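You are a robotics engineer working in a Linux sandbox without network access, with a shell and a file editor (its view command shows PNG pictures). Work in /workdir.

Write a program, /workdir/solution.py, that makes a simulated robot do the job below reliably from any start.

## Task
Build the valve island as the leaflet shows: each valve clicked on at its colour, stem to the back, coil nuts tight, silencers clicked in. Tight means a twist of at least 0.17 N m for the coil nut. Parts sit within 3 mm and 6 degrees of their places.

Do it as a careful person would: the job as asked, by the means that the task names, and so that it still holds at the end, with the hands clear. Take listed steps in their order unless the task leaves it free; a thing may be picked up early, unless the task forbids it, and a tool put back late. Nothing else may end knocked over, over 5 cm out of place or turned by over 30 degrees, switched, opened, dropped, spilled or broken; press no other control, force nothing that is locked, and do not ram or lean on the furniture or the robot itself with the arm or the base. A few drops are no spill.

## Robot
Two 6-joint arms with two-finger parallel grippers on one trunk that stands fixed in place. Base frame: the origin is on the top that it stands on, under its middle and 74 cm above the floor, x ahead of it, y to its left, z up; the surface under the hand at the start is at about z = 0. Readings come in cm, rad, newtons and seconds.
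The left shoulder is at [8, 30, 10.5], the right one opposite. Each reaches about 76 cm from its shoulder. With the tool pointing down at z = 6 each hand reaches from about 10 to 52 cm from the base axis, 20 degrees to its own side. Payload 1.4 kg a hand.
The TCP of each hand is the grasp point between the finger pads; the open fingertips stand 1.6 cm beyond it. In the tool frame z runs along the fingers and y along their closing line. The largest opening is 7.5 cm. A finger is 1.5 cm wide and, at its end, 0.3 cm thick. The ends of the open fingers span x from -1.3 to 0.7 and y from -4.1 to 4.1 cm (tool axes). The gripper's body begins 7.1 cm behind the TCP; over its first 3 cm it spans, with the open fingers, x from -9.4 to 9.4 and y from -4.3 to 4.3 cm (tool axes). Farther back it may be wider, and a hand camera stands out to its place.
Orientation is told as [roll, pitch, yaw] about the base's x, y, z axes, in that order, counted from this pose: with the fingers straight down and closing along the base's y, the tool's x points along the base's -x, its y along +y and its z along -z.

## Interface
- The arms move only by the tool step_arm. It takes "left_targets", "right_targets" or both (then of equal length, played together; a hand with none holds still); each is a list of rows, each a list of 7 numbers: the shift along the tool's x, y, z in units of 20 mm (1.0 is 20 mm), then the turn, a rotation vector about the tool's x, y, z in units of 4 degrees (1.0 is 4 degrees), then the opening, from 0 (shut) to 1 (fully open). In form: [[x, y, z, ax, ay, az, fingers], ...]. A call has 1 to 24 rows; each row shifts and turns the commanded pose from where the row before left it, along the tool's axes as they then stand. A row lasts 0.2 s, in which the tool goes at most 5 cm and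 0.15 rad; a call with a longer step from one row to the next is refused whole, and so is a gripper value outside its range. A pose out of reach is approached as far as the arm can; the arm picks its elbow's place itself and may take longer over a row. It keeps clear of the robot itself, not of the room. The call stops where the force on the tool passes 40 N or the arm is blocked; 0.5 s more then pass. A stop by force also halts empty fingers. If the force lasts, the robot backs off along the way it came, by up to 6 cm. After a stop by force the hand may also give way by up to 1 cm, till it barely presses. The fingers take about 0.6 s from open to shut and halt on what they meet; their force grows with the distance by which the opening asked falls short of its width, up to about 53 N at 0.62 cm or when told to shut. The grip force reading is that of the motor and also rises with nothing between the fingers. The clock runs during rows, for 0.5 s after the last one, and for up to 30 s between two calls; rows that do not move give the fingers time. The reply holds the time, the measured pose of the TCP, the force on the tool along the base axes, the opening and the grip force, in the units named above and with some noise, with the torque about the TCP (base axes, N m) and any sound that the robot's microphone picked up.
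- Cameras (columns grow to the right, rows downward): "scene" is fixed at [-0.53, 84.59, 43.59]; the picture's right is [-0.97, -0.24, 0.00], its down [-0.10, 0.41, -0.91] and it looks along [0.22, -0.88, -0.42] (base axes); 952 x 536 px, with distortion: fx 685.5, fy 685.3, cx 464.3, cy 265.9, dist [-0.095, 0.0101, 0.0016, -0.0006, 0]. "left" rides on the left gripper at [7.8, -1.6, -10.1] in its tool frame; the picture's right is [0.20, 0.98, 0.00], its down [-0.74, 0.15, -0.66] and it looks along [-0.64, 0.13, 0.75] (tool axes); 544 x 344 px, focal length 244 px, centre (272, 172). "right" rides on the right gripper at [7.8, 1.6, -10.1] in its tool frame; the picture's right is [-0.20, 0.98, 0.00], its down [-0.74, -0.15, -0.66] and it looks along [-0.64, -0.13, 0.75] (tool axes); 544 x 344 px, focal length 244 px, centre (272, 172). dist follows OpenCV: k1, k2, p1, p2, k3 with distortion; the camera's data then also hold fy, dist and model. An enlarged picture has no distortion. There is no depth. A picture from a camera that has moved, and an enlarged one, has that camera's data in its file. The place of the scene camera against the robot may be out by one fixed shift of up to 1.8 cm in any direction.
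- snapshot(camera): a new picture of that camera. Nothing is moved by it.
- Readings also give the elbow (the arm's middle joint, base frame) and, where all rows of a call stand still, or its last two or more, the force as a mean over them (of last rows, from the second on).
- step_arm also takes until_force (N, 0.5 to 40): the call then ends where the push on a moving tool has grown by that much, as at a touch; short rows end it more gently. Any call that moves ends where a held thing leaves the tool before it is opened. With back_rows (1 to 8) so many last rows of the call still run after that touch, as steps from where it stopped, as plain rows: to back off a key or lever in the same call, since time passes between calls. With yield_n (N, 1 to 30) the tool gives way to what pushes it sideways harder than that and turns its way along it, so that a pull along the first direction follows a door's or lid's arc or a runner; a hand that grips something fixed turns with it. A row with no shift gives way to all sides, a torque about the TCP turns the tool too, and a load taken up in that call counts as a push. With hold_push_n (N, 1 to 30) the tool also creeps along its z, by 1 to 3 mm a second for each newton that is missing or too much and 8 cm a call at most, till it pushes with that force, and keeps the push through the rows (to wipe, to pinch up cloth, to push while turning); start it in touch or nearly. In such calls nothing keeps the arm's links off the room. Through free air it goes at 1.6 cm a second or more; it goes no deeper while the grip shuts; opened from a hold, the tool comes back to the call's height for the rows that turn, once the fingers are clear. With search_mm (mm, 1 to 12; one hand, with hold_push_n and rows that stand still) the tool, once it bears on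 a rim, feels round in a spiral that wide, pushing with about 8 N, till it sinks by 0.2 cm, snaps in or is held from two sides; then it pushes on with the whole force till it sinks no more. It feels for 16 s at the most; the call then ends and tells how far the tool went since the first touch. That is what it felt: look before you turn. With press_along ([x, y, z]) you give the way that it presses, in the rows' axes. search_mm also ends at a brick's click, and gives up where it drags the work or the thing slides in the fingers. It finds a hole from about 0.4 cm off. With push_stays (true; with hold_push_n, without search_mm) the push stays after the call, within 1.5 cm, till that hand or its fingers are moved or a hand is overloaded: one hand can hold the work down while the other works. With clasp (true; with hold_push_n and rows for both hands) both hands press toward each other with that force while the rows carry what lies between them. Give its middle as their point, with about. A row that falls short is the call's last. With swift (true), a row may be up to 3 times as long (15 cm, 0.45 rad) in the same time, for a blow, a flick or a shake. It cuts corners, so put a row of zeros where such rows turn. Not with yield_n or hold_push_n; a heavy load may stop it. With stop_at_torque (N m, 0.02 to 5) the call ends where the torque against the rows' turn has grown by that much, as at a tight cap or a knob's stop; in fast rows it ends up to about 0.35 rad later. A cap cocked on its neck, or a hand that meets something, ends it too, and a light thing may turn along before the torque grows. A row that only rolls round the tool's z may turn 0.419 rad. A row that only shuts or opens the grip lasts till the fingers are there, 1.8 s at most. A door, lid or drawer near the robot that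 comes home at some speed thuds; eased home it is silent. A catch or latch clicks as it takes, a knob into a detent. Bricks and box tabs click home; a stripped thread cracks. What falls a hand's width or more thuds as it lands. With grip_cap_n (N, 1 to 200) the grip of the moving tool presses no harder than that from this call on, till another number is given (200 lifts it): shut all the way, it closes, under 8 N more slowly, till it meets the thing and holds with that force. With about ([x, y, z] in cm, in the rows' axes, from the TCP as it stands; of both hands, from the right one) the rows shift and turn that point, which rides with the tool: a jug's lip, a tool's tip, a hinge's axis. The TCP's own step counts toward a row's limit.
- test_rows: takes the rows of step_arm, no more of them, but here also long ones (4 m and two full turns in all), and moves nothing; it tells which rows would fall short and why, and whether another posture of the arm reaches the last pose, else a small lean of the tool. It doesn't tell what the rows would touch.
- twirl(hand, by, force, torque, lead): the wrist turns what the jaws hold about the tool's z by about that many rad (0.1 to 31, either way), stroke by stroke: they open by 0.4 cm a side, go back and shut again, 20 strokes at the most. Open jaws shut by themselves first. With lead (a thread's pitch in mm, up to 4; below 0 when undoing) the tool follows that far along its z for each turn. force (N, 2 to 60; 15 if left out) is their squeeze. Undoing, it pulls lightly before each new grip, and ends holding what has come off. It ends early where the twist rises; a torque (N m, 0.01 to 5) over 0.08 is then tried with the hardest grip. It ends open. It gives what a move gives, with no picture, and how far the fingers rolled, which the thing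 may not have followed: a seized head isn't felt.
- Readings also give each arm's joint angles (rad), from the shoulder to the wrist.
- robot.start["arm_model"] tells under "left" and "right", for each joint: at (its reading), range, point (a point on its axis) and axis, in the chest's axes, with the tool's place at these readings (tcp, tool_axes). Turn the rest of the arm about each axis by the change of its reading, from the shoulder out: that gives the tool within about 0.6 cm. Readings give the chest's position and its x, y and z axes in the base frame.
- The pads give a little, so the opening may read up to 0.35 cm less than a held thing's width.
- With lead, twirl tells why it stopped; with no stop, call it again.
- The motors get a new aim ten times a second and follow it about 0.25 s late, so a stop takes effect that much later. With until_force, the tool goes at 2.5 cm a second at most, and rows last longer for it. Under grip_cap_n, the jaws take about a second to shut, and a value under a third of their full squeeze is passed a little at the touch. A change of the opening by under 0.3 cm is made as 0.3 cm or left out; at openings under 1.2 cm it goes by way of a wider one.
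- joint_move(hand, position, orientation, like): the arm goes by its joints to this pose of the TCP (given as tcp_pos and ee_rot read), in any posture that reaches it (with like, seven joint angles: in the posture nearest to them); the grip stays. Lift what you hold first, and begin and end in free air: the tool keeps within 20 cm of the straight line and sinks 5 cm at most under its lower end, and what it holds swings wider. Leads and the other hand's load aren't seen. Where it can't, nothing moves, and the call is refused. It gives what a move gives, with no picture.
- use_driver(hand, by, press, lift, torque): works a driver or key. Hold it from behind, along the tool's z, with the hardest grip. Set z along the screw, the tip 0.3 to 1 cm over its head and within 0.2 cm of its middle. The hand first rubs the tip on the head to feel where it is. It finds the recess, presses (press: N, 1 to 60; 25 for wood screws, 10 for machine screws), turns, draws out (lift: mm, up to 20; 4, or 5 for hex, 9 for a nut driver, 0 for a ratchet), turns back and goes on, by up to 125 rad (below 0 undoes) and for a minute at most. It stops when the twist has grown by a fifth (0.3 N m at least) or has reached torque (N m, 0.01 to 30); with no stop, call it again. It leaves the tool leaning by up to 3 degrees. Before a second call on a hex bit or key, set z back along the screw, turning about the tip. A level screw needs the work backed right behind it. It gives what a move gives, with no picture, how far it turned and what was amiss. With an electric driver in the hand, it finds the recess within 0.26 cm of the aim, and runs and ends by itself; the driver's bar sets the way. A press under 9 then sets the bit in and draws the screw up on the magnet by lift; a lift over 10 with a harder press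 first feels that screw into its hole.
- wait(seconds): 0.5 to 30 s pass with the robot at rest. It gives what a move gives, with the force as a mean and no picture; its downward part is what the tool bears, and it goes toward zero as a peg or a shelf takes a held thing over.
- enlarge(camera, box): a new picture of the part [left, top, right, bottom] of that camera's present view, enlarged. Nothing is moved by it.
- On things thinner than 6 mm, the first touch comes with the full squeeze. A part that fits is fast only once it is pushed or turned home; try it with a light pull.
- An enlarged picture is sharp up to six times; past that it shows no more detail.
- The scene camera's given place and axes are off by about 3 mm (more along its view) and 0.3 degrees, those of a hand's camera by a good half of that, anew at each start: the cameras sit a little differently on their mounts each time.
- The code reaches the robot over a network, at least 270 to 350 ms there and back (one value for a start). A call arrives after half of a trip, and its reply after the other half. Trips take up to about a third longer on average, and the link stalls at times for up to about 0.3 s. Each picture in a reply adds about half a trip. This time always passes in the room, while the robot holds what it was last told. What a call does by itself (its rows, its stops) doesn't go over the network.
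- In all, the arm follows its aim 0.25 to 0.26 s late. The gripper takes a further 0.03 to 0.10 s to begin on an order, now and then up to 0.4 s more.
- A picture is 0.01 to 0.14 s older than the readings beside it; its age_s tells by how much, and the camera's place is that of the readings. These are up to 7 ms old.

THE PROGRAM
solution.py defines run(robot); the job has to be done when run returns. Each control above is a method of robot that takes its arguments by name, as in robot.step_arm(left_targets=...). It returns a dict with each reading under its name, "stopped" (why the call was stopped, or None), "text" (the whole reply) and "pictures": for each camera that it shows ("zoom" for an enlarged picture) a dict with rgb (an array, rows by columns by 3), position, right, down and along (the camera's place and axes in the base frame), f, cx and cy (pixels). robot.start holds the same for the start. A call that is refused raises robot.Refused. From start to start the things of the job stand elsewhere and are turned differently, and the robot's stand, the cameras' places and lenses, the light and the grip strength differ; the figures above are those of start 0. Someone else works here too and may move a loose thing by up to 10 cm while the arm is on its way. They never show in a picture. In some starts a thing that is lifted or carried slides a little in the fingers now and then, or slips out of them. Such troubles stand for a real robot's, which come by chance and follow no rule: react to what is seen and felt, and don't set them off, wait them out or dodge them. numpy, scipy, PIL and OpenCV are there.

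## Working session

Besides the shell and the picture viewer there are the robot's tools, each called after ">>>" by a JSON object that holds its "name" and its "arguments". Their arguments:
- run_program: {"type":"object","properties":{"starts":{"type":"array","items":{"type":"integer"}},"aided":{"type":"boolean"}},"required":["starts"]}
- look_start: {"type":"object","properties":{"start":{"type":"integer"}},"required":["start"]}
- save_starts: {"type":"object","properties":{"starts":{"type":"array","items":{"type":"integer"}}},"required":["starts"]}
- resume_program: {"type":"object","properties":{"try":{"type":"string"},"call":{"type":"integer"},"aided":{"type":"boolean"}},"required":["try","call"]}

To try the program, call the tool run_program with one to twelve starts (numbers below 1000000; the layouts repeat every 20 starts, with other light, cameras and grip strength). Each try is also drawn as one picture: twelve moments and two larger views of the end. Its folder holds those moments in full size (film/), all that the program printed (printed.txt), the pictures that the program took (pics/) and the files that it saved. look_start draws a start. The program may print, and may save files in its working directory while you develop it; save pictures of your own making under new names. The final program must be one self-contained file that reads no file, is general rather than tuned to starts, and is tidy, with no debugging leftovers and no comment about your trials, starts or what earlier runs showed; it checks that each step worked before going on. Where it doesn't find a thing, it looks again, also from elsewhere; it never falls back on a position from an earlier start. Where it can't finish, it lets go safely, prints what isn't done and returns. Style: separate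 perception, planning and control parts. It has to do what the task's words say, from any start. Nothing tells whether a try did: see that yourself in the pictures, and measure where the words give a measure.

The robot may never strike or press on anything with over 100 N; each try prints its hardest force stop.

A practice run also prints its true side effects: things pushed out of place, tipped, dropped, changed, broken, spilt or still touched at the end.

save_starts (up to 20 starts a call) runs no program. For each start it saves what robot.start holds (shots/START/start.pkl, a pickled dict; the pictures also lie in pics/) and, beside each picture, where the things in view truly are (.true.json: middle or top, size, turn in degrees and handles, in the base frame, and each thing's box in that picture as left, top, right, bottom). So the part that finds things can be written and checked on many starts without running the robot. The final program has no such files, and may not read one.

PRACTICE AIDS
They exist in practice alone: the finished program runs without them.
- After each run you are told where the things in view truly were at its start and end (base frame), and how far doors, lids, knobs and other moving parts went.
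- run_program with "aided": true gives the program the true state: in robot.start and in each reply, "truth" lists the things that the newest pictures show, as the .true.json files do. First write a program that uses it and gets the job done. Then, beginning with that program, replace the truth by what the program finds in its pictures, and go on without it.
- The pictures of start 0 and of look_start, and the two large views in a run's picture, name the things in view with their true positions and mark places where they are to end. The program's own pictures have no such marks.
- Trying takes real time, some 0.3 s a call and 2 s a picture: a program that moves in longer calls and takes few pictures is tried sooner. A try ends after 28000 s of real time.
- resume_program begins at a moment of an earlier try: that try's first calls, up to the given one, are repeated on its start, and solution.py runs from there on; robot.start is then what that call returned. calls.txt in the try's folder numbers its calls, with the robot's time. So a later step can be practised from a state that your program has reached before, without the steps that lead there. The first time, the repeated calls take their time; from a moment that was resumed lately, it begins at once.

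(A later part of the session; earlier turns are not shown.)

```bash
cd /workdir; cat src/b_models.py src/c_vision.py
```

```text
# ======================================================================================
# Models of the things. Each has its origin at the middle of its foot, z up and x to the back.
# ======================================================================================

COLOURS = ("red", "yellow", "blue")
STATIONS = (5.8, 0.0, -5.8)
PORTS = (10.85, -10.85)
DECK = 2.6
PIN_PITCH, PIN_HEIGHT = 2.1, 1.2
GASKET_HEIGHT = 0.4
VALVE_HEIGHT, STEM_X, STEM_TOP = 3.0, 1.0, 6.7
VALVE_TOP = DECK + GASKET_HEIGHT + VALVE_HEIGHT
COIL_HEIGHT, NUT_HEIGHT = 2.8, 1.3
SPIGOT, SILENCER_HEIGHT = 1.4, 5.0
POSTS, POST_TOP = (6.0, 0.0, -6.0), 1.4
SOCKETS, SOCKET_FLOOR = (-12.0, -17.0), 0.4
LEAFLET_SLOPE = 1.9
FINGER_TIP, PAD, FULL_OPENING = 1.6, 0.9 * Z, 7.5


def manifold_shape(colours):
    solids = [box("metal", (-3.6, 3.6), (-12.4, 12.4), (0, DECK)),
              box("metal", (-1.6, 1.6), (-14.4, 14.4), (0, 0.4), weight=0),
              cylinder("any", (-3.6, PORTS[0], 1.5), 0.8, 2.0, -X, weight=0)]
    solids += [cylinder("steel", (0, y, 0.4), 0.6, 0.6, weight=0) for y in (13.5, -13.5)]
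    marks = [disc("any", (0, y, DECK), 0.65) for y in PORTS]
    for y, colour in zip(STATIONS, colours):
        solids += [cylinder("steel", (x, y, DECK), 0.25, PIN_HEIGHT, weight=0) for x in (-PIN_PITCH, PIN_PITCH)]
        marks += [disc("any", (x, y, DECK), 0.3) for x in (-1, 0, 1)]
        marks += [box(colour, (-3.61, -3.0), (y - 1.5, y + 1.5), (1.1, DECK + 0.01))]
    return Shape(solids, marks)


def valve_shape(colour):
    solids = [box(colour, (-2.8, 2.8), (-1.6, 1.6), (1.0, VALVE_HEIGHT), bevel=0.05),
              box("metal", (-2.8, 2.8), (-1.6, 1.6), (0, 1.0), bevel=0.05),
              cylinder("steel", (STEM_X, 0, VALVE_HEIGHT), 0.45, 2.7, rims=()),
              cylinder("steel", (STEM_X, 0, STEM_TOP - 1), 0.4, 1, rims=(0.97,))]
    for y in (0.8, -0.8):
        solids += [cylinder("any", (-2.0, y, VALVE_HEIGHT), 0.48, 0.35, weight=0),
                   cylinder("any", (-2.0, y, VALVE_HEIGHT + 0.35), 0.42, 0.43, side="black", rims=(1,))]
    return Shape(solids)


def finger_shape(sign):
    """A finger in the tool's frame, with its pad at y = 0."""
    tip = [(x, sign * y, z) for x, y, z in (
        (0.6, 0, 1.6), (0.6, 0.25, 1.6), (-0.7, 0, 1.6), (-0.7, 0.25, 1.6),
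        (0.65, 0, -0.7), (0.65, 0.75, -0.7), (-2.7, 0, -0.7), (-2.7, 0.75, -0.7))]
    blade = tip[4:] + [(x, sign * y, z) for x, y, z in (
        (0.7, 0.3, -6.0), (0.7, 2.3, -6.0), (-5.6, 0.3, -4.0), (-5.6, 1.7, -4.0), (-6, 0.3, -6.0), (-6, 2.3, -6.0))]
    root = [(x, sign * y, z) for y in (0.3, 2.3) for x, z in (
        (0.7, -6.0), (0.7, -7.2), (-5.6, -4.0), (-9.4, -5.6), (-9.4, -7.2))]
    return Shape([polytope("finger", corners) for corners in (tip, blade, root)])


TABLE = Shape([box("mat", (-30, 90), (-120, 120), (-5, 0), weight=0)])
TRUNK = Shape([cylinder("any", (0, 0, 0), 5.2, 7), cylinder("any", (0, 0, 0), 3.7, 60, unit(Z - 0.25 * X))])
ARM_BASE = Shape([box("any", (-3.5, 3.5), (-10.3, 10.3), (0, 8.3))])
RACK = Shape([box("white", (-2.4, 2.4), (-9.5, 9.5), (0, 0.6)), box("white", (-2.4, 2.4), (-19.5, -9.5), (0, 1.8))]
             + [box("white", (-1.8, 1.8), (y - 0.8, y + 0.8), (0.6, POST_TOP), weight=0) for y in POSTS],
             [disc("any", (0, y, 1.8), 0.6) for y in SOCKETS])
FINGERS = {sign: finger_shape(sign) for sign in (1, -1)}
PALM = Shape([box("finger", (-9.4, 0.8), (-4.3, 4.3), (-9.4, -6.4)),
              box("finger", (-9.3, -7.0), (-2.0, 2.0), (-11.4, -9.4)),
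              cylinder("finger", (-4.4, 0, -21), 3.0, 11.6)])


def hand_bodies(tool, width):
    return [(PALM, tool)] + [(FINGERS[s], tool @ frame(Y * s * width / 2)) for s in (1, -1)]


def spins(count):
    return np.array([turned(Z * 2 * math.pi * k / count) for k in range(count)])


# Where a part belongs on the manifold: x and z; how far above that it first meets its guides, is safely on them,
# and is meant to be let go; the most that the tool may lean; and the push in N that takes it home.
Seat = collections.namedtuple("Seat", "x z entry caught drop tilt push")

# Where a part can be gripped: point, closing axis, width, how far the fingertips may pass the point, how far they
# may be off to a side, and what it costs to choose this.
Pinch = collections.namedtuple("Pinch", "point axis width depths aside cost")


class Kind:
    """A sort of part.

    ways: the turns after which it can rest, each with the yaw after which it looks the same again
    usual: how many of these ways occur unless it has fallen
    steady: the numbers of the ways in which it may be set down
    alike: the turns about its own z that change nothing
    stored: its height above the table where the rack holds it
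    """

    def __init__(self, name, colour, shape, ways, usual, steady, alike, pinches, seat, stored=None):
        self.name, self.colour, self.shape, self.stored = name, colour, shape, stored
        self.usual, self.steady = usual, steady
        self.alike, self.pinches, self.seat = spins(alike), pinches, seat
        self.round = alike > 4
        self.body = shape.solids[0].middle
        self.rests = [(self._resting(turn), period) for turn, period in ways]

    def seated(self, y, above=0.0):
        """Its pose on the manifold at a station or port."""
        return frame((self.seat.x, y, self.seat.z + above))

    def _resting(self, turn):
        R = rotation(turn)
        return frame(np.r_[-(R @ self.body)[:2], -(self.shape.corners @ R.T)[:, 2].min()], R)


FULL, HALF, QUARTER, UPRIGHT = 2 * math.pi, math.pi, math.pi / 2, np.zeros(3)
TIPS = (UPRIGHT, X * QUARTER, -X * QUARTER, Y * QUARTER, -Y * QUARTER, X * HALF)
GASKET = Kind("gasket", "black",
              Shape([box("black", (-2.8, 2.8), (-1.5, 1.5), (0, GASKET_HEIGHT))],
                    [disc("any", (x, 0, GASKET_HEIGHT), 0.3, weight=0.3) for x in (-PIN_PITCH, -1, 0, 1, PIN_PITCH)]),
              [(UPRIGHT, HALF), (X * QUARTER, HALF)], 1, [0], 2,
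              [Pinch((0, 0, 0.2), Y, 3.0, (0.1, 0.3, 0.5), 0, 0), Pinch((0, 0, 0.2), X, 5.6, (0.1, 0.3, 0.5), 0, 2.5)],
              Seat(0, DECK, PIN_HEIGHT, 0.95, 0.9, 0.45, 0), stored=POST_TOP)
VALVES = {colour: Kind(colour + " valve", colour, valve_shape(colour),
                       [(tip, FULL) for tip in TIPS[:5]], 3, range(5), 1,
                       [Pinch((0, 0, 1.6), Y, 3.2, (0.6, 1.1), 0, 0), Pinch((0, 0, 1.5), X, 5.6, (0.2, 0.6, 1.1), 0.7, 0.3)],
                       Seat(0, DECK + GASKET_HEIGHT, PIN_HEIGHT - GASKET_HEIGHT, 0.55, 0, 0.3, 33))
          for colour in COLOURS}
COIL = Kind("coil", "black",
            Shape([box("black plastic", (-1.4, 1.4), (-1.4, 1.4), (0, COIL_HEIGHT))],
                  [disc("hole", (0, 0, COIL_HEIGHT), 0.56, weight=0.4), disc("hole", (0, 0, 0), 0.56, -Z, weight=0.4),
                   box("any", (-1.41, 1.41), (-1.1, 1.1), (0.95, 1.85), weight=0),
                   box("any", (-1.1, 1.1), (-1.41, 1.41), (0.95, 1.85), weight=0)]),
            [(tip, QUARTER) for tip in TIPS], 1, range(6), 1,
            [Pinch((0, 0, 1.4), axis, 2.8, (0.3, 0.9), 0.6, 0) for axis in (X, Y)],
            Seat(STEM_X, VALVE_TOP, STEM_TOP - VALVE_HEIGHT, 0.8, 0, 0.3, 0))
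CUBE = np.array([frame(COIL.body) @ turned(tip) @ spin @ frame(-COIL.body) for tip in TIPS for spin in spins(4)])
CUBE_FLIPPED = 20
NUT = Kind("coil nut", "brass",
           Shape([cylinder("polished brass", (0, 0, 0.1), 1.22, NUT_HEIGHT - 0.2, side="knurl", rims=(0,)),
                  cylinder("polished brass", (0, 0, 0), 1.125, NUT_HEIGHT, rims=(1,))],
                 [disc("any", (0, 0, NUT_HEIGHT), 0.48)]),
           [(UPRIGHT, 0), (X * QUARTER, HALF)], 1, [0], 24, [Pinch((0, 0, 0.65), Y, 2.4, (-0.15, 0.1, 0.35), 0, 0)],
           Seat(STEM_X, VALVE_TOP + COIL_HEIGHT, STEM_TOP - VALVE_HEIGHT - COIL_HEIGHT, 0.8, 0, 0.15, 22))
SILENCER = Kind("silencer", "orange",
                Shape([cylinder("sinter", (0, 0, SPIGOT + 0.57), 0.9, SILENCER_HEIGHT - SPIGOT - 0.77),
                       cylinder("sinter", (0, 0, SILENCER_HEIGHT - 0.2), 0.7, 0.199, rims=(1,), weight=0.5),
                       cylinder("black", (0, 0, SPIGOT), 0.95, 0.57, rims=(0,)), cylinder("black", (0, 0, 0), 0.5, SPIGOT)]),
                [(UPRIGHT, 0), (Y * QUARTER, FULL), (Y * HALF, 0)], 2, [1, 2], 36,
                [Pinch((0, 0, 3.5), Y, 1.8, (0.5, 1.1), 0, 0), Pinch((0, 0, 2.5), Z, 5.0, (0.2, 0.6), 0.4, 0.3)],
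                Seat(0, DECK - SPIGOT, SPIGOT, 0.7, 0, 0.95, 33), stored=SOCKET_FLOOR)
NEEDED = {GASKET: 3, **{kind: 1 for kind in VALVES.values()}, COIL: 3, NUT: 3, SILENCER: 2}


# ======================================================================================
# Perception: pictures, colours, and fitting a model to a picture
# ======================================================================================

MAT_TINT = np.exp([-0.30, 0.0, -0.12])


def ramp(value, zero, one):
    return np.clip((value - zero) / (one - zero), 0, 1)


class Colours:
    """How well colours, scaled so that the mat has brightness 1, agree with each material."""

    VIVID, PALE = (0.1, 0.4), (0.08, 0.18)
    HUES = {"red": (1, 12, VIVID), "orange": (37, 5, VIVID), "brass": (50, 13, VIVID), "yellow": (47, 8, VIVID),
            "blue": (214, 16, VIVID), "mat": (153, 18, PALE)}

    def __init__(self, rgb):
        hsv = cv2.cvtColor(np.ascontiguousarray(rgb, np.float32), cv2.COLOR_RGB2HSV)
        self.hue, self.value = hsv[..., 0], hsv[..., 2]
        self.chroma = hsv[..., 1] * self.value / (self.value + 0.06)

    def _tinted(self, hue, width, chroma):
        return ramp(np.abs((self.hue - hue + 180) % 360 - 180), 2 * width, width) * ramp(self.chroma, *chroma)

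    def like(self, material):
        if material == "yellow":
            washed_out = self._tinted(57, 13, (0.1, 0.27)) * ramp(self.value, 1.15, 1.4)
            return np.maximum(self._tinted(*self.HUES[material]), washed_out)
        if material in self.HUES:
            return self._tinted(*self.HUES[material])
        if material == "polished brass":
            return np.maximum(self.like("brass"), self.like("glare"))
        if material == "sinter":
            return np.maximum(self.like("orange"), self.like("brass") * ramp(self.value, 1.1, 0.8))
        if material == "glare":
            return ramp(self.value, 1.3, 1.6) * ramp(self.chroma, 0.4, 0.3)
        if material == "hole":
            return ramp(self.value, 1.2, 0.7)
        if material in ("black", "finger"):
            return ramp(self.value, 1.1, 0.55) * ramp(self.chroma * self.value, 0.2, 0.09)
        if material == "sheen":
            return np.maximum(self.like("black"), ramp(self.value, 1.9, 1.4) * ramp(self.chroma, 0.22, 0.15))
        if material == "knurl":
            return np.maximum(ramp(np.abs(self.hue - 65), 50, 30), ramp(self.value, 0.5, 0.25))
        if material == "steel":
            return 1 - 0.6 * self.like("mat")
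        if material in ("deck", "white"):
            return ramp(self.value, 0.45, 0.8) * ramp(self.chroma, 0.22, 0.12)
        return np.ones_like(self.value)


class View:
    """A picture with its lens; the camera's pose is kept apart from it."""

    def __init__(self, picture, balance=None):
        self.f, self.centre = picture["f"], np.array([picture["cx"], picture["cy"]])
        rgb = picture["rgb"].astype(np.float32)
        overexposed = (rgb[..., 0] > 248) & (rgb[..., 2] < 0.7 * rgb[..., 1])
        rgb[overexposed, 0] = np.maximum(rgb[overexposed, 0], rgb[overexposed, 1] / 0.87)
        self.size = np.array(rgb.shape[1::-1])
        self.balance = self._mat_colour(rgb, balance)
        self.rgb = rgb / self.balance

    @staticmethod
    def _mat_colour(rgb, fallback):
        pixels = rgb[::4, ::4].reshape(-1, 3)
        log = np.log(pixels + 1)
        a, b = log[:, 0] - log[:, 1], log[:, 1] - log[:, 2]
        mat = pixels[(a < -0.18) & (a > -0.5) & (b > -0.03) & (b < 0.25) & (pixels[:, 1] > 40)]
        if len(mat) < 0.04 * len(pixels):
            return np.full(3, 115, np.float32) if fallback is None else fallback
        tint = np.median(mat / mat[:, 1:2], axis=0) / MAT_TINT
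        return (tint * np.percentile(mat[:, 1], 65)).astype(np.float32)

    def project(self, points):
        return self.centre + self.f * points[..., :2] / np.maximum(points[..., 2:], 1e-3)

    def rays(self, pixels):
        rays = np.c_[(np.atleast_2d(pixels) - self.centre) / self.f, np.ones(len(np.atleast_2d(pixels)))]
        return rays / np.linalg.norm(rays, axis=1, keepdims=True)

    def inside(self, pixels, margin=0):
        return ((pixels > margin) & (pixels < self.size - margin)).all(-1)

    def sample(self, pixels, image=None):
        grid = (pixels - 0.5).astype(np.float32)
        return cv2.remap(self.rgb if image is None else image, grid[..., 0], grid[..., 1],
                         cv2.INTER_LINEAR, borderMode=cv2.BORDER_REPLICATE)


class Edges:
    """A model's edges in one view, and how well the picture supports them at each sideways offset."""

    SIDE = 2

    def __init__(self, view, camera, shape, pose, scene, search, count):
        self.view, self.camera = view, camera
        self._choose(shape, pose, [(shape, pose)] + list(scene), count)
        if len(self.points):
            self._measure(int(np.clip(search, 3, 40)))

    def _choose(self, shape, pose, bodies, count):
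        view, local = self.view, inverse(self.camera) @ pose
        eye = inverse(local)[:3, 3]
        spacing = 5 * np.linalg.norm(eye - shape.middle) / view.f
        parts = [(*s.outline(eye, spacing), s.weight) for s in shape.visible if s.weight]
        points, tangents = np.vstack([p[0] for p in parts]), np.vstack([p[1] for p in parts])
        weights = np.concatenate([np.full(len(p[0]), p[2]) for p in parts])
        seen = moved(local, points)
        pixels = view.project(seen)
        along = view.project(seen + 0.01 * tangents @ local[:3, :3].T) - pixels
        normals = along[:, ::-1] * (1, -1) / (np.linalg.norm(along, axis=1, keepdims=True) + 1e-9)
        aslant = np.linalg.norm(np.cross(tangents @ local[:3, :3].T, seen), axis=1) / np.linalg.norm(seen, axis=1)
        keep = np.flatnonzero(view.inside(pixels, 4) & (seen[:, 2] > 2))
        if len(keep) > 3 * count:
            keep = keep[np.linspace(0, len(keep) - 1, 3 * count).astype(int)]
        points, weights, seen, pixels, normals = (a[keep] for a in (points, weights, seen, pixels, normals))
        distance, slack = np.linalg.norm(seen, axis=1), 0.7 / np.maximum(aslant[keep], 0.4)
        gap = np.maximum(1.5, 0.06 * view.f / distance)[:, None] * normals
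        probes = np.vstack([pixels + k * gap for k in (-1, 1, -2.5, 2.5)])
        depth, what = cast(bodies, self.camera[:3, 3], view.rays(probes) @ self.camera[:3, :3].T)
        depth, what = depth.reshape(4, -1) - distance, what.reshape(4, -1, 3)
        own = what[..., 0] == 0
        hidden = np.where(own, depth < -slack, depth < -0.25)
        touching = own[:2] & (np.abs(depth[:2]) < slack)
        good = touching.any(0) & ~hidden[:2].any(0) & ~(hidden[2:] & ~own[2:]).any(0) & (what[0] != what[1]).any(1)
        good = np.flatnonzero(good)
        sides = np.c_[materials(bodies, what[0, good]), materials(bodies, what[1, good])]
        faint = np.isin(sides, ("mirror", "mat")).all(1)
        keep, sides = good[~faint], sides[~faint]
        self.points, self.pixels, self.normals, self.sides = points[keep], pixels[keep], normals[keep], sides
        self.weights = weights[keep] * np.where(sides[:, 0] == sides[:, 1], 0.5, 1.0)

    def _measure(self, search):
        self.search, k = search, self.SIDE
        offsets = np.arange(-search - k, search + k + 1)
        line = self.pixels[:, None] + offsets[:, None] * self.normals[:, None]
        along = self.normals[:, None, ::-1] * (1, -1)
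        rgb = np.mean([self.view.sample(line + t * along) for t in (-1.5, 0, 1.5)], axis=0)
        step = rgb[:, k + 1:1 - k] - rgb[:, k - 1:-1 - k]
        grey = step.mean(2, keepdims=True)
        change = np.sqrt(grey[..., 0] ** 2 + 2 * ((step - grey) ** 2).sum(2))
        contrast = change / (rgb[:, k:-k].mean(2) + 0.4)
        colours = Colours(rgb)
        first, second = np.ones((2, *rgb.shape[:2]), np.float32)
        for material in np.unique(self.sides):
            like = colours.like(material)
            for side, store in enumerate((first, second)):
                rows = self.sides[:, side] == material
                store[rows] = like[rows]
        right_way = (0.1 + 0.9 * first[:, :-2 * k]) * (0.1 + 0.9 * second[:, 2 * k:])
        wrong_way = (0.1 + 0.9 * first[:, 2 * k:]) * (0.1 + 0.9 * second[:, :-2 * k])
        agreement = np.sqrt(right_way) * np.minimum(1, right_way / wrong_way)
        before, here, after = change[:, :-2], change[:, 1:-1], change[:, 2:]
        peak = np.pad((here >= before) & (here > after), ((0, 0), (1, 1)))
        fraction = np.pad(0.5 * (after - before) / (2 * here - before - after + 1e-9), ((0, 0), (1, 1)))
        self.offsets = np.arange(-search, search + 1) + np.where(peak, fraction, 0)
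        self.scores = peak * agreement * contrast ** 2 / (contrast ** 2 + 0.07 ** 2) * self.view.inside(line[:, k:-k], 2)

    def linearised(self, pose):
        """Each edge point's sideways offset at a pose, and its change with a small step of the pose."""
        local = inverse(self.camera) @ pose
        seen = moved(local, self.points)
        slope = np.c_[self.normals, -(self.normals * seen[:, :2]).sum(1) / seen[:, 2]] * self.view.f / seen[:, 2:]
        slope = slope @ local[:3, :3]
        return ((self.view.project(seen) - self.pixels) * self.normals).sum(1), np.c_[slope, np.cross(self.points, slope)]

    def support(self, offsets, blur):
        """Summed support of rows of offsets."""
        smooth = cv2.GaussianBlur(self.scores.astype(np.float32), (2 * int(3 * blur) + 1, 1), blur,
                                  borderType=cv2.BORDER_CONSTANT)
        smooth = np.pad(np.minimum(smooth * blur * 2.5, 1), ((0, 0), (1, 1))) * self.weights[:, None]
        index = np.clip(np.rint(offsets).astype(np.int32) + self.search + 1, 0, 2 * self.search + 2)
        return smooth[np.arange(len(smooth)), index].sum(-1)

    def nearest(self, offsets, blur):
        """The best picture edge near each offset: the way to it and its worth."""
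        miss = self.offsets - offsets[:, None]
        worth = self.scores * np.exp(-0.5 * (miss / blur) ** 2)
        rows, best = np.arange(len(worth)), worth.argmax(1)
        return miss[rows, best], worth[rows, best]


class Fit:
    """A fitted pose, the covariance of a small step from it, and the share of its edges that were found."""

    def __init__(self, pose, covariance, quality=0.0, count=0, edges=None):
        self.pose, self.covariance, self.quality, self.count, self.edges = pose, covariance, quality, count, edges
        self.area, self.share = 0.0, 0.0


def best_step(edges, pose, covariance, random):
    """Searches the likely steps from a pose for the one that the picture supports best."""
    offsets, slope = edges.linearised(pose)
    information = np.linalg.inv(covariance)
    reach = np.sqrt(np.mean(np.sum(slope @ covariance * slope, axis=1)))
    steps = random.multivariate_normal(np.zeros(6), covariance, 1200, method="cholesky")
    steps[0] = 0
    blur = max(1.0, reach / 3)
    while True:
        worth = edges.support(offsets + steps @ slope.T, blur) - 0.004 * edges.weights.sum() * np.sum(
            steps @ information * steps, axis=1)
        elite = steps[np.argsort(-worth)[:12]]
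        if blur <= 1.0:
            return elite[0]
        local = np.linalg.inv(information + slope.T @ slope / (len(slope) * 0.4 * blur ** 2))
        steps = np.repeat(elite, 40, axis=0) + random.multivariate_normal(np.zeros(6), local, 480, method="cholesky")
        steps[::40] = elite
        blur = max(1.0, blur / 1.5)


def fit_model(view, camera, shape, expected, covariance, scene, start=None, count=300):
    """Fits a shape's pose to a view, given where it is expected and the other bodies in the scene."""
    random = np.random.default_rng(0)
    information = np.linalg.inv(covariance)
    pose, open_range = expected if start is None else start, covariance
    result = Fit(expected, covariance)
    for attempt in range(3):
        local = inverse(camera) @ pose
        pixel = np.linalg.norm(moved(local, shape.middle)) / view.f
        reach = math.sqrt(open_range.diagonal()[:3].max() + open_range.diagonal()[3:].max() * shape.reach ** 2) / pixel
        edges = Edges(view, camera, shape, pose, scene, 2.2 * reach + 3, count)
        if len(edges.points) < 12:
            return result
        before = pose
        if attempt < 2:
            pose = pose @ from_step(best_step(edges, pose, open_range, random))
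        for blur in (2.0, 1.5, 1.2, 1.0, 1.0):
            offsets, slope = edges.linearised(pose)
            miss, worth = edges.nearest(offsets, blur)
            weight = worth * edges.weights / (0.6 ** 2 + (0.015 / pixel) ** 2) / max(1, len(miss) / 40)
            normal = information + slope.T @ (slope * weight[:, None])
            pull = slope.T @ (weight * miss) + information @ to_step(inverse(pose) @ expected)
            pose = pose @ from_step(np.linalg.solve(normal, pull))
        offsets, slope = edges.linearised(pose)
        worth = edges.nearest(offsets, max(1.2, 0.04 / pixel))[1]
        result = Fit(pose, np.linalg.inv(normal), worth @ edges.weights / edges.weights.sum(), len(worth), edges)
        change = np.abs(offsets - edges.linearised(before)[0]).mean()
        if change < 1.0:
            break
        open_range = np.linalg.inv(information + slope.T @ slope / (len(slope) * (0.3 * change + 1) ** 2))
    return result
```

```bash
cd /workdir; cat src/d_detect.py; 
```

```text
# ======================================================================================
# Perception: finding things in one picture
# ======================================================================================

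FIELD_LOW, FIELD_HIGH = np.array([-6.0, -62.0]), np.array([66.0, 70.0])
UNTELLING = ("none", "any", "mirror")


class Shot:
    """A picture from a hand's camera, with the arm's posture and opening when it was taken."""

    def __init__(self, picture, hand, width, calibration, balance=None):
        self.hand, self.width, self.calibration = hand, width, calibration
        self.view = View(picture, balance)
        self.q = calibration.chains[hand].backward(read_camera(picture) @ inverse(calibration.mounts[hand]))
        self.colours = Colours(cv2.GaussianBlur(self.view.rgb, (0, 0), max(0.6, self.view.f / 400)))
        self.sighted = None

    @property
    def camera(self):
        """The camera's true pose: by the manifold where that was sighted, else by the calibration."""
        if self.sighted is None:
            return self.calibration.camera(self.hand, self.q)
        return self.calibration.manifold() @ inverse(self.sighted)

    @property
    def tool(self):
        return self.camera @ inverse(self.calibration.mount(self.hand))

    def correct(self, shift):
        """Takes the camera to be elsewhere, by a shift, than was thought."""
        self.sighted = inverse(shifted(self.camera, shift)) @ self.calibration.manifold()

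    def hand_bodies(self):
        return hand_bodies(self.tool, self.width)

    def pixels(self, points):
        return self.view.project(moved(inverse(self.camera), points))

    def rays(self, pixels):
        return self.view.rays(pixels) @ self.camera[:3, :3].T

    def on_level(self, pixels, height):
        rays, eye = self.rays(pixels), self.camera[:3, 3]
        return eye + rays * (height - eye[2]) / np.minimum(rays[:, 2:], -1e-3)

    def sees(self, points, bodies=()):
        """Which points lie in the picture, hidden neither by the hand nor by other bodies."""
        offsets = np.atleast_2d(points) - self.camera[:3, 3]
        distance = np.linalg.norm(offsets, axis=1)
        depth = cast(self.hand_bodies() + list(bodies), self.camera[:3, 3], offsets / distance[:, None])[0]
        return self.view.inside(self.pixels(np.atleast_2d(points)), 2) & (depth > distance - 0.2)

    def covered(self, bodies, margin=1, but=()):
        """A mask of the pixels that bodies cover, but for their faces of some materials."""
        columns, rows = np.meshgrid(*(np.arange(2, n, 4) for n in self.view.size))
        what = cast(bodies, self.camera[:3, 3], self.rays(np.c_[columns.ravel(), rows.ravel()]))[1]
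        mask = ~np.isin(materials(bodies, what), ("none", *but)).reshape(rows.shape)
        mask = cv2.dilate(mask.astype(np.uint8), np.ones((2 * margin + 1,) * 2))
        return cv2.resize(mask, tuple(self.view.size.tolist()), interpolation=cv2.INTER_NEAREST) > 0


def round_kernel(size):
    return cv2.getStructuringElement(cv2.MORPH_ELLIPSE, (size, size))


def patches(shot, colour, hidden, height=1.5, narrowest=1.5, largest=45):
    """The middles of the patches of a colour, as places at a height above the table."""
    grid = np.stack(np.meshgrid(*(np.arange(a, b, 0.2) for a, b in zip(FIELD_LOW, FIELD_HIGH)), indexing="ij"), -1)
    pixels = shot.pixels(np.dstack([grid, np.full(grid.shape[:2], height)]))
    like = shot.view.sample(pixels, (shot.colours.like(colour) * ~hidden).astype(np.float32))
    mask = ((like > 0.4) & shot.view.inside(pixels)).astype(np.uint8)
    if narrowest:
        mask = cv2.morphologyEx(mask, cv2.MORPH_CLOSE, round_kernel(7))
        mask = cv2.morphologyEx(mask, cv2.MORPH_OPEN, round_kernel(int(narrowest / 0.2)))
    _, _, stats, middles = cv2.connectedComponentsWithStats(mask)
    return [np.r_[FIELD_LOW + 0.2 * middle[::-1], height]
            for area, middle in zip(stats[1:, cv2.CC_STAT_AREA] * 0.04, middles[1:]) if 0.4 < area < largest]


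def manifold_guesses(shot):
    """Poses and colour orders of the manifold, from pairs of coloured tabs that have the mat before them."""
    hidden, mat = shot.covered(shot.hand_bodies(), 0), shot.colours.like("mat").astype(np.float32)
    tabs = {c: [p for p in patches(shot, c, hidden, DECK - 0.2, 0, 9)
                if shot.view.sample(shot.pixels(p - np.outer((1.5, 2, 3), X))[None], mat).max() > 0.5] for c in COLOURS}
    for order in itertools.permutations(COLOURS):
        for i, j in itertools.combinations(range(3), 2):
            for first, second in itertools.product(tabs[order[i]], tabs[order[j]]):
                row = first - second
                if abs(np.linalg.norm(row) / (STATIONS[i] - STATIONS[j]) - 1) < 0.17 and row[1] > 2 * abs(row[0]):
                    R = about(2, math.atan2(-row[0], row[1]))
                    yield frame((first + second) * (0.5, 0.5, 0) + R @ (3.4, -(STATIONS[i] + STATIONS[j]) / 2, 0), R), order


class Window:
    """A coarse grid of pixels round a place, on which the colours of a shape at rest are tried."""

    STEP, SLIDE = 0.25, 8

    def __init__(self, shot, place, reach, others):
        self.shot, self.eye = shot, shot.camera[:3, 3]
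        local = moved(inverse(shot.camera), place)
        self.spacing = self.STEP * shot.view.f / local[2]
        half = int(reach * np.linalg.norm(local) / local[2] / self.STEP) + 1 + self.SLIDE
        steps = np.arange(-half, half + 1) * self.spacing
        self.middle = shot.pixels(place)
        self.grid = self.middle + np.stack(np.meshgrid(steps, steps), -1)
        rays = shot.rays(self.grid.reshape(-1, 2))
        open_view = cast(others, self.eye, rays)[0] > np.linalg.norm(local) - 0.5
        self.open = open_view.reshape(self.grid.shape[:2]) & shot.view.inside(self.grid)
        self.colours = Colours(shot.view.sample(self.grid, cv2.blur(shot.view.rgb, (max(1, int(self.spacing)),) * 2)))
        self.inner = rays.reshape(*self.grid.shape[:2], 3)[self.SLIDE:-self.SLIDE, self.SLIDE:-self.SLIDE]
        self.gains = {}

    def best_place(self, shape, pose, pivot):
        """Slides a pose to where its colours fit best. Returns the area that they gain, and the pose."""
        what = cast([(shape, pose)], self.eye, self.inner.reshape(-1, 3))[1]
        faces = materials([(shape, pose)], what).reshape(self.inner.shape[:2])
        score = np.zeros((2 * self.SLIDE + 1,) * 2, np.float32)
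        for material in set(np.unique(faces)) - set(UNTELLING):
            if material not in self.gains:
                gain = self.colours.like(material) - (0.7 if material in ("steel", "knurl") else 0.45)
                self.gains[material] = (gain * self.open).astype(np.float32)
            score += cv2.matchTemplate(self.gains[material], (faces == material).astype(np.float32), cv2.TM_CCORR)
        row, column = np.unravel_index(score.argmax(), score.shape)
        point = moved(pose, pivot)
        pixel = self.shot.pixels(point) + (np.array([column, row]) - self.SLIDE) * self.spacing
        return score.max() * self.STEP ** 2, shifted(pose, self.shot.on_level(pixel, point[2])[0] - point)


def resting_guesses(shot, kind, place, ways, others, count=4):
    """Of the ways of resting (number, level) near a place, the few poses whose colours agree best with the picture."""
    reach = np.linalg.norm(kind.shape.corners - kind.body, axis=1).max()
    pixel, tried = shot.pixels(place), []
    windows = {level: Window(shot, shot.on_level(pixel, max(place[2], level + 0.6))[0], reach, others) for _, level in ways}
    for number, level in ways:
        (rest, period), window = kind.rests[number], windows[level]
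        spot = shot.on_level(pixel, level + moved(rest, kind.body)[2])[0]
        for yaw in np.arange(0, max(period - 0.01, 0.01), 18 * DEG):
            pose = frame((spot[0], spot[1], level), about(2, yaw)) @ rest
            tried.append((*window.best_place(kind.shape, pose, kind.body), (number, level), yaw, period + 1e-6))
    tried.sort(key=lambda t: -t[0])
    chosen = []
    for gain, pose, way, yaw, period in tried:
        apart = [abs((yaw - y + period / 2) % period - period / 2) for _, w, y in chosen if w == way]
        if gain > max(0.5, (0.8 if apart else 0.6) * tried[0][0]) and min(apart, default=HALF) > 25 * DEG:
            chosen.append((pose, way, yaw))
    return [(pose, way[0]) for pose, way, _ in chosen[:count]]


def resting_doubt(pose, shift, yaw, height=0.05, tilt=0.4 * DEG):
    """Covariance of a small step of a thing that may slide and turn on what carries it."""
    turn = adjoint(frame(R=pose[:3, :3].T))
    return turn @ spread((shift, shift, height), (tilt, tilt, yaw)) @ turn.T


def colour_agreement(shot, shape, pose, others):
    """The share of a shape's picture that has the right colours, its area in pixels, and the share that is in sight."""
    corners = shot.pixels(moved(pose, shape.corners))
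    grid = np.stack(np.meshgrid(*np.linspace(corners.min(0), corners.max(0), 28).T), -1)
    rays, eye = shot.rays(grid.reshape(-1, 2)), shot.camera[:3, 3]
    depth, what = cast([(shape, pose)], eye, rays)
    faces = materials([(shape, pose)], what)
    telling = ~np.isin(faces, UNTELLING)
    in_sight = telling & (depth < cast(others, eye, rays)[0] + 0.05) & shot.view.inside(grid).ravel()
    colours = Colours(shot.view.sample(grid))
    agreeing = sum(colours.like(m).ravel()[in_sight & (faces == m)].sum() for m in np.unique(faces[in_sight]))
    area = agreeing * np.prod(grid[1, 1] - grid[0, 0])
    return agreeing / (in_sight.sum() + 1e-9), area, in_sight.sum() / (telling.sum() + 1e-9)


def fit_part(shot, shape, pose, covariance, others):
    """Fits a part by its edges. The fit's quality also counts its colours, and its share tells how much was in sight."""
    fit = fit_model(shot.view, shot.camera, shape, pose, covariance, others, count=150)
    agreement, fit.area, fit.share = colour_agreement(shot, shape, fit.pose, others)
    fit.quality = math.sqrt(fit.quality) * agreement
    return fit


def fit_leaning(shot, kind, pose, others):
    """Fits a part that may have come to rest aslant, against something else."""
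    pivot = moved(pose, kind.body)
    starts = [frame(pivot, rotation(22 * DEG * axis)) @ frame(-pivot) @ pose for axis in (0 * X, X, -X, Y, -Y)]
    return max((fit_part(shot, kind.shape, start, resting_doubt(start, 0.4, 7 * DEG, 0.35, 9 * DEG), others)
                for start in starts), key=lambda fit: fit.quality)


def face_picture(shot, pose, across, up, others):
    """Grey values on a grid over the -x face of a coil, and the face's height in pixels; zero if it does not show well."""
    across, up = np.broadcast_arrays(across, up)
    points = moved(pose, COIL.body + np.stack([np.full(up.shape, -1.41), -across, up], -1))
    facing = -pose[:3, 0] @ unit(shot.camera[:3, 3] - points.mean((0, 1)))
    shows = facing > 0.15 and shot.sees(points.reshape(-1, 3)[::up.size // 50 + 1], others).mean() > 0.9
    height = np.linalg.norm(np.ptp(shot.pixels(moved(pose, [(-1.41, 0, 0), (-1.41, 0, COIL_HEIGHT)])), axis=0))
    return shot.view.sample(shot.pixels(points)).mean(2) + 0.03, height * shows, ramp(facing, 0.15, 0.35)


def label_evidence(shot, pose, others):
    """Above zero if a coil's -x face shows the light label, the more so with its text upright; below zero if it does not."""
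    grey, height, square = face_picture(shot, pose, np.linspace(-0.9, 0.9, 13), np.c_[[-1.05, -0.9, -0.25, 0, 0.25, 0.9, 1.05]], others)
    light = np.clip((np.percentile(grey[2:5], 70) / np.median(grey[[0, 1, 5, 6]]) - 1.4) / 0.3, -1, 2)
    upright = 0.0
    if light > 0.5 and height > 25:
        text = cv2.putText(np.zeros((30, 80), np.float32), "24 V", (2, 26), cv2.FONT_HERSHEY_SIMPLEX, 0.98, 1, 3)
        text = cv2.GaussianBlur(text, (0, 0), 2)
        grey = face_picture(shot, pose, np.linspace(-1, 1, 80), np.c_[np.linspace(0.37, -0.37, 30)], others)[0]
        upright = np.subtract(*(np.corrcoef(-grey.ravel(), way.ravel())[0, 1] for way in (text, text[::-1, ::-1])))
    return square * (ramp(height, 5, 21) * light + ramp(height, 25, 50) * np.clip(3 * upright, -1, 1))


def hole_evidence(shot, pose, others):
    """Above zero if a coil's -x face shows the mouth of its hole, below zero if that face is plain."""
    ring = np.outer((0.15, 0.3, 0.45, 0.9, 1.1), np.exp(1j * np.linspace(0, FULL, 16, endpoint=False)))
    grey, height, square = face_picture(shot, pose, ring.real, ring.imag, others)
    darkest, lightest = np.percentile(grey[:3], (15, 85)) / np.median(grey[3:])
    return square * ramp(height, 12, 30) * np.clip((0.85 - darkest) / 0.1, -1.5, 1.5 if lightest < 1.5 else 0)


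def coil_evidence(shot, pose, others, upset):
    """How much a picture speaks for each of the turns of a cube being the one to a coil's true pose."""
    if not upset:
        return np.array([label_evidence(shot, pose @ turn, others) for turn in CUBE[:4]] + [-9.0] * 20)
    ends = [frame(COIL.body) @ turned(Y * angle) @ frame(-COIL.body) for angle in (QUARTER, -QUARTER)]
    return np.array([label_evidence(shot, pose @ turn, others) + sum(hole_evidence(shot, pose @ turn @ end, others) for end in ends)
                     for turn in CUBE])


def lens_of(picture):
    return {"size": np.array(picture["rgb"].shape[1::-1]), "centre": (picture["cx"], picture["cy"]), "f": picture["f"]}


def zoom_box(lens, points):
    """The part of a picture, of the picture's own shape, that holds points given in the camera's frame."""
    size = lens["size"]
    pixels = np.clip(lens["centre"] + lens["f"] * points[:, :2] / np.maximum(points[:, 2:], 1), 0, size)
    extent = np.rint(size * np.clip((np.ptp(pixels, axis=0) / size).max(), 0.25, 1))
    corner = np.rint(np.clip((pixels.min(0) + pixels.max(0) - extent) / 2, 0, size - extent))
    return np.r_[corner, corner + extent].astype(int).tolist()
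```

```bash
cd /workdir; cat src/e_scene.py; 
```

```text
# ======================================================================================
# Perception: the scene as it is known from all pictures
# ======================================================================================

GOOD_PART, FAIR_PART, GOOD_MANIFOLD = 0.55, 0.4, 0.55
WORK_ZONE = 34
LOOKS = {"brass": ["brass", "glare"]}


class Part:
    """A part. While it is held, grip is its pose in the tool's frame and width is the fingers' opening.

    It needs a regrasp if it would not go on from that grip, or if its label could not be seen where it lay.
    Once it is mounted, seat is its y on the manifold; it is home when it has clicked, and firm when that is checked.
    """

    def __init__(self, kind, pose, quality):
        self.kind, self.pose, self.quality = kind, pose, quality
        self.grip, self.width, self.needs_regrasp, self.mishaps = None, None, False, 0
        self.seat, self.home, self.firm = None, False, False
        self.turns, self.proud, self.label = 0.0, 0.0, np.zeros(len(CUBE))

    @property
    def mounted(self):
        return self.seat is not None

    @property
    def middle(self):
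        return moved(self.pose, self.kind.body)

    @property
    def label_known(self):
        """Whether a coil's pose beats all its turns; which way up it is does not count while the label faces down."""
        rivals = np.delete(self.label, [0, CUBE_FLIPPED] if self.pose[2, 0] > 0.7 else [0])
        return self.label[0] - rivals.max() > 1.2

    def weigh_label(self, shot, others):
        """Adds a picture's evidence on how a coil is turned, and gives it the likeliest pose."""
        self.label += coil_evidence(shot, self.pose, others, self.mishaps)
        best = CUBE[self.label.argmax()]
        self.pose = self.pose @ best
        self.label = self.label[[np.abs(CUBE - best @ turn).sum((1, 2)).argmin() for turn in CUBE]]

    def upset(self):
        """Notes a mishap, after which the part may lie in any way."""
        self.mishaps, self.label = self.mishaps + 1, np.zeros(len(CUBE))


class Clutter:
    """What else stands on the table: wherever no picture has shown the bare mat, or a known thing, behind a place."""

    CELL = 0.5
    LEVELS = np.array([0.3, 1.0, 2.0, 3.5, 5.0, 7.0, 9.0, 11.0, 13.0])

    def __init__(self):
        axes = [np.arange(low, high, self.CELL) for low, high in zip(FIELD_LOW, FIELD_HIGH)]
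        self.upright = np.stack(np.meshgrid(*axes, self.LEVELS, indexing="ij"), -1).astype(np.float32)
        self.leaning = self.upright + np.outer(self.LEVELS / LEAFLET_SLOPE, X).astype(np.float32)
        self.unseen = np.ones((2, *self.upright.shape[:3]), bool)
        self._field = None

    def carve(self, shot, known, held=()):
        mat = cv2.morphologyEx((shot.colours.like("mat") > 0.5).astype(np.uint8), cv2.MORPH_OPEN, round_kernel(5))
        tape = (shot.colours.like("yellow") > 0.3) & cv2.dilate(mat, round_kernel(21))
        floor = cv2.morphologyEx(mat | tape | shot.covered(known), cv2.MORPH_CLOSE, round_kernel(5))
        floor = (floor > 0) & ~shot.covered(shot.hand_bodies() + list(held))
        for points, unseen in zip((self.upright, self.leaning), self.unseen):
            pixels = shot.pixels(points[unseen])
            free = shot.view.inside(pixels)
            free[free] = floor[tuple(pixels[free, ::-1].astype(int).T)]
            unseen[unseen] = ~free
        self._field = None

    def heights(self):
        """Columns where something may stand, and slopes where a leaflet may lean."""
        columns = np.r_[0, self.LEVELS[1:], self.LEVELS[-1] + 1][np.cumprod(self.unseen[0], axis=2).sum(2)]
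        columns = ndimage.grey_opening(columns, size=(2, 2))
        leaning = ndimage.binary_opening(self.unseen[1].all(2), np.ones((3, 16)))
        leaning[:int((24 - FIELD_LOW[0]) / self.CELL)] = False
        columns[ndimage.binary_dilation(leaning, np.ones((11, 3)))] = 0
        behind = np.cumsum(np.cumsum(leaning, axis=0) > 0, axis=0) * self.CELL
        return np.where(behind > 0, np.minimum(behind * LEAFLET_SLOPE, 27), columns)

    def distance(self, points):
        if self._field is None:
            heights = self.heights()[..., None]
            empty = (np.arange(64) * self.CELL > heights) | (heights == 0)
            self._field = (ndimage.distance_transform_edt(empty) * self.CELL - 0.25).astype(np.float32)
        index = (points - np.r_[FIELD_LOW, 0]) / self.CELL
        return ndimage.map_coordinates(self._field, index.T, order=1, mode="nearest")


class Scene:
    def __init__(self, calibration):
        self.calibration = calibration
        self.colours, self.manifold_shape, self.rack = None, None, None
        self.parts, self.clutter, self.last_seen = [], Clutter(), {}

    @property
    def manifold(self):
        return self.calibration.manifold()

    def fixtures(self):
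        return [(self.manifold_shape, self.manifold)] + ([] if self.rack is None else [(RACK, self.rack)])

    def bodies(self, without=None):
        """The known things, but for the table and for what is held."""
        return self.fixtures() + [(p.kind.shape, p.pose) for p in self.parts if p is not without and p.grip is None]

    def surroundings(self, shot, without=None):
        """Everything that shows in a shot, but for one part."""
        held = [(p.kind.shape, shot.tool @ p.grip) for p in self.parts if p.grip is not None and p is not without]
        return shot.hand_bodies() + self.bodies(without) + held + [(TABLE, np.eye(4))]

    def loose(self, kind):
        return [p for p in self.parts if p.kind is kind and not p.mounted]

    def missing(self, kind):
        return NEEDED[kind] - sum(p.kind is kind for p in self.parts)

    def forget(self, part, place, fallen):
        """Notes that a part is lost near a place."""
        self.parts.remove(part)
        self.last_seen[part.kind] = (place, fallen)

    def fit_held(self, shot, part):
        """A held part's pose in the tool's frame: near where it was, unless it fits clearly better farther off."""
        def fitted(swung, shift, swing, turn):
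            grip = frame(PAD, about(1, swung * DEG)) @ frame(-PAD) @ part.grip
            lever = adjoint(inverse(grip))
            doubt = lever @ spread((shift, 0.12, shift), np.array([turn, swing, turn]) * DEG) @ lever.T
            return fit_part(shot, part.kind.shape, shot.tool @ grip, doubt, others)

        def worth(fit):
            """A fit counts for less if it explains less of the picture than the best so far."""
            return fit.quality * min(1, fit.area / (best.area + 1)) ** 3

        others = self.surroundings(shot, part)
        best = fitted(0, 0.15, 1.5, 0.8)
        for starts, ranges, gain in (([0], (0.4, 7, 1.5), 0.04), ([0], (0.9, 16, 3), 0.04), ([20, -20, 40, -40, 60, -60], (0.6, 9, 2), 0.08)):
            if ranges[0] < 0.5 or best.quality < 0.74:
                fit = max((fitted(swung, *ranges) for swung in starts), key=worth)
                best = fit if worth(fit) > best.quality + gain else best
        log("  grip", "q %.2f share %.2f" % (best.quality, best.share), to_step(inverse(shot.tool) @ best.pose @ inverse(part.grip)) * (1, 1, 1, 57, 57, 57))  #dev
        show(shot, best, part.kind.name)  #dev
        return inverse(shot.tool) @ best.pose if best.quality > FAIR_PART else part.grip

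    def fit_slid(self, shot, part):
        """The pose in the tool's frame of a part that has slid down in the fingers and hangs by some other piece."""
        others = self.surroundings(shot, part)
        fit = max((fit_leaning(shot, part.kind, shifted(shot.tool @ part.grip, -drop * Z), others) for drop in range(4)),
                  key=lambda fit: fit.quality)
        show(shot, fit, part.kind.name)  #dev
        log("  slid", "q %.2f" % fit.quality, truth_of(part, fit.pose))  #dev
        return inverse(shot.tool) @ (fit.pose if fit.quality > FAIR_PART else shifted(shot.tool @ part.grip, -1.5 * Z))

    def fit_seated(self, shot, part):
        """Fits a part that has been let go at a seat: on its guides, unless it fits clearly better off them."""
        def fitted(turn, doubt):
            return fit_part(shot, part.kind.shape, seat @ frame(0.2 * Z, about(2, turn * DEG)), doubt, others)

        seat, others = self.manifold @ part.kind.seated(part.seat), self.surroundings(shot, part)
        on_guides = spread((0.04, 0.04, 0.35), (DEG, DEG, 3 * DEG))
        guided, loose = fitted(0, on_guides), fitted(0, spread((0.4, 0.4, 0.5), 7 * DEG))
        if part.kind is COIL and guided.quality < 0.65:
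            spun = max((fitted(turn, on_guides) for turn in range(-40, 41, 10) if turn), key=lambda fit: fit.quality)
            guided = spun if spun.quality > guided.quality + 0.1 else guided
        fit = loose if loose.quality > guided.quality + 0.06 else guided
        show(shot, fit, part.kind.name)  #dev
        log("  off seat", part.kind.name, "q %.2f %.2f share %.2f" % (guided.quality, loose.quality, fit.share), to_step(inverse(seat) @ fit.pose) * (1, 1, 1, 57, 57, 57), truth_of(part, fit.pose))  #dev
        fit.quality *= fit.share > 0.3
        return fit

    def off_seat(self, shot, part, fit):
        """Takes in a fit of a part at a seat. Returns the part's small step from the seat."""
        part.pose = fit.pose
        if part.kind is COIL:
            part.weigh_label(shot, self.surroundings(shot, part))
        return to_step(inverse(self.manifold @ part.kind.seated(part.seat)) @ part.pose) * (1, 1, 1, 1, 1, not part.kind.round)

    def find_manifold(self, shots):
        """Looks for the manifold by its tabs and takes in the best sight of it."""
        lever = adjoint(frame((-3.4, 0, DECK)))
        doubt, sights = lever @ spread((0.3, 0.3, 0.8), (4 * DEG, 4 * DEG, 2 * DEG)) @ lever.T, []
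        for shot in shots:
            others = shot.hand_bodies() + [(TABLE, np.eye(4))]
            for pose, order in manifold_guesses(shot):
                if self.colours in (None, order):
                    fit = fit_model(shot.view, shot.camera, manifold_shape(order), pose, doubt, others)
                    if fit.quality > GOOD_MANIFOLD and fit.count > 100:
                        sights.append((fit.quality * math.sqrt(fit.count), fit, shot, order))
        if not sights:
            return False
        _, fit, shot, order = max(sights, key=lambda sight: sight[0])
        if self.colours is None:
            self.colours, self.manifold_shape = order, manifold_shape(order)
            self.calibration.state[:3] = *fit.pose[:2, 3], math.atan2(fit.pose[1, 0], fit.pose[0, 0])
        self._learn(shot, fit)
        return True

    def sight_manifold(self, shot):
        """Fits the manifold where it is expected, and learns from that where the camera is."""
        doubt = 6 * self.calibration.doubt(shot.hand, shot.q)
        island, members = self.manifold_shape, [self.manifold_shape]
        for part in self.parts:
            if part.firm and part.kind in VALVES.values():
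                island = island.joined(part.kind.shape, part.kind.seated(part.seat))
                members.append(part.kind.shape)
        others = [body for body in self.surroundings(shot) if body[0] not in members]
        fit = fit_model(shot.view, shot.camera, island, self.manifold, doubt, others)
        show(shot, fit)  #dev
        if fit.quality > GOOD_MANIFOLD and fit.count > 80:
            self._learn(shot, fit)
        return shot.sighted is not None

    def _learn(self, shot, fit):
        seen = inverse(shot.camera) @ fit.pose
        self.calibration.learn(shot.hand, shot.q, seen, fit.covariance)
        shot.sighted = self.calibration.blend(shot.hand, shot.q, seen, fit.covariance)
        for part in self.parts:
            if part.firm:
                part.pose = self.manifold @ part.kind.seated(part.seat)

    def _ways(self, kind, shot, place, fallen):
        """The ways in which a part that is seen at a place may rest, each with the height of what carries it."""
        at_rack = kind is GASKET if self.rack is None else self._off_rack(place) < 2.5
        levels = {0.0}
        if fallen:
            firm = [(p.kind.shape, p.pose) for p in self.parts if p.mounted] + self.fixtures()
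            for height, offset in itertools.product((1.5, 3.5, 7), (0 * X, X, -X, Y, -Y)):
                depth = cast(firm, shot.on_level(shot.pixels(place), height)[0] + offset + 10 * Z, -Z[None])[0][0]
                levels |= {round(height + 10 - depth, 1)} if 9.5 < depth < 12.5 else set()
        ways = {(n, level) for n in range(len(kind.rests) if fallen else kind.usual) for level in levels}
        if kind is SILENCER or (kind is GASKET and at_rack):
            ways.discard((0, 0.0))
        if at_rack and kind.stored:
            ways.add((0, kind.stored))
        return sorted(ways)

    def _judge(self, kind, pose, shots):
        """Fits a guess in the first shot and checks it in the two others that show it best."""
        def fitted(shot, start, shift, yaw):
            return fit_part(shot, kind.shape, start, resting_doubt(start, shift, yaw), self.surroundings(shot))

        fits = [fitted(shots[0], pose, 0.25, 7 * DEG)]
        pose, middle = fits[0].pose, moved(fits[0].pose, kind.body)
        if fits[0].quality < 0.7 * GOOD_PART or fits[0].share < 0.5:
            return 0.0, pose
        corners = moved(pose, kind.shape.solids[0].corners)
        showing = [s for s in shots[1:] if s.sees(corners).mean() > 0.8]
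        showing.sort(key=lambda s: np.linalg.norm(s.camera[:3, 3] - middle))
        fits += [fit for fit in (fitted(s, pose, 0.2, 4 * DEG) for s in showing[:2]) if fit.share > 0.6]
        places = np.array([moved(fit.pose, kind.body) for fit in fits])
        qualities = np.array([fit.quality for fit in fits])
        mean = np.average(places, axis=0, weights=qualities ** 2 + 1e-9)
        scatter = np.linalg.norm(places - mean, axis=1).mean()
        return (qualities.mean() + qualities.max()) / 2 - 0.3 * max(0, scatter - 0.12), shifted(pose, mean - middle)

    def identify(self, kinds, place, shots, fallen):
        """The part that best explains a patch of colour in the first shot, or None."""
        others, found = self.surroundings(shots[0])[:-1], []
        for kind in kinds:
            for pose, way in resting_guesses(shots[0], kind, place, self._ways(kind, shots[0], place, fallen), others):
                quality, pose = self._judge(kind, pose, shots)
                found.append(Part(kind, pose, quality - (way >= kind.usual) * (0.22 if kind is NUT else 0.04)))
        best = max(found, key=lambda part: part.quality, default=None)
        return best if best and best.quality > GOOD_PART else None

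    def search(self, shots, wanted=tuple(NEEDED), near=None, fallen=False):
        """Looks in shots for the wanted parts that are missing: in the work zone, or round a place."""
        hidden = [shot.covered(self.surroundings(shot), but=("mat", "white", "deck", "mirror")) for shot in shots]
        for colour in dict.fromkeys(kind.colour for kind in wanted if self.missing(kind) > 0):
            kinds = [kind for kind in NEEDED if kind.colour == colour]
            seeds = [(shot, place) for shot, mask in zip(shots, hidden) for look in LOOKS.get(colour, [colour])
                     for place in patches(shot, look, mask) if self._may_lie_at(place, near)]
            seeds.sort(key=lambda seed: np.linalg.norm(seed[0].camera[:3, 3] - seed[1]))
            found, refused = [], []
            for shot, place in seeds:
                ray = unit(place - shot.camera[:3, 3])[None]
                if (np.isfinite(cast([(p.kind.shape, p.pose) for p in found], shot.camera[:3, 3], ray)[0][0])
                        or sum(np.linalg.norm(place - other) < 2 for other in refused) >= 4):
                    continue
                part = self.identify(kinds, place, [shot] + [s for s in shots if s is not shot], fallen)
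                if part and self._has_room(part):
                    found.append(part)
                else:
                    refused.append(place)
            for part in sorted(found, key=lambda p: -p.quality):
                if self.missing(part.kind) > 0 and self._has_room(part):
                    part.mishaps = int(fallen)
                    self.parts.append(part)
                    for shot in shots if part.kind is COIL else ():
                        part.weigh_label(shot, self.surroundings(shot, part))

    def _has_room(self, part):
        """Whether the core of a part that was found lies outside all known things."""
        body = part.kind.body
        core = moved(part.pose, body + np.vstack([share * (part.kind.shape.solids[0].corners - body) for share in (0, 0.5)]))
        return all(shape.distance(moved(inverse(pose), core)).min() > -0.05 for shape, pose in self.bodies())

    def _may_lie_at(self, place, near):
        """Whether one of the job's parts may be at a place: in the work zone, or where the mat has been bare."""
        x, y, _ = moved(inverse(self.manifold), place)
        ours = (abs(y) < WORK_ZONE and x < 29) or self.clutter.distance(place[None])[0] > 0.5
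        return ours and np.linalg.norm(place[:2]) > 5 and (near is None or np.linalg.norm(place - near) < 16)

    def _find_rack(self, shots):
        """Fits the rack under the gaskets that it holds, and drops those that it turns out not to hold."""
        sights, raised = [], [p for p in self.loose(GASKET) if p.pose[2, 3] > 1]
        for gasket, post in itertools.product(raised, POSTS):
            pose = frame(gasket.pose[:3, 3] * (1, 1, 0), self.manifold[:3, :3]) @ frame(-Y * post)
            for shot in sorted(shots, key=lambda s: -s.sees(moved(pose, RACK.skin[::10])).mean())[:2]:
                fit = fit_model(shot.view, shot.camera, RACK, pose, resting_doubt(pose, 0.3, 2 * DEG), self.surroundings(shot))
                sights.append((fit.quality * math.sqrt(fit.count), fit.quality, fit.pose))
        _, quality, pose = max(sights, key=lambda sight: sight[0], default=(0, 0, None))
        if quality > 0.45:
            self.rack = pose
            self.parts = [p for p in self.parts if p not in raised or self._off_rack(p.middle) < 0.7]

    def _off_rack(self, place):
        return RACK.distance(moved(inverse(self.rack), place[None]))[0]

    def take_stock(self, shots):
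        """Finds the rack and the parts in shots of the whole table, and notes what else stands on it."""
        self.search(shots, [GASKET])
        self._find_rack(shots)
        for _ in range(2):
            self.search(shots)
        self.carve(shots)

    def carve(self, shots):
        for shot in shots:
            held = [(p.kind.shape, shot.tool @ p.grip) for p in self.parts if p.grip is not None]
            self.clutter.carve(shot, self.bodies(), held)
```

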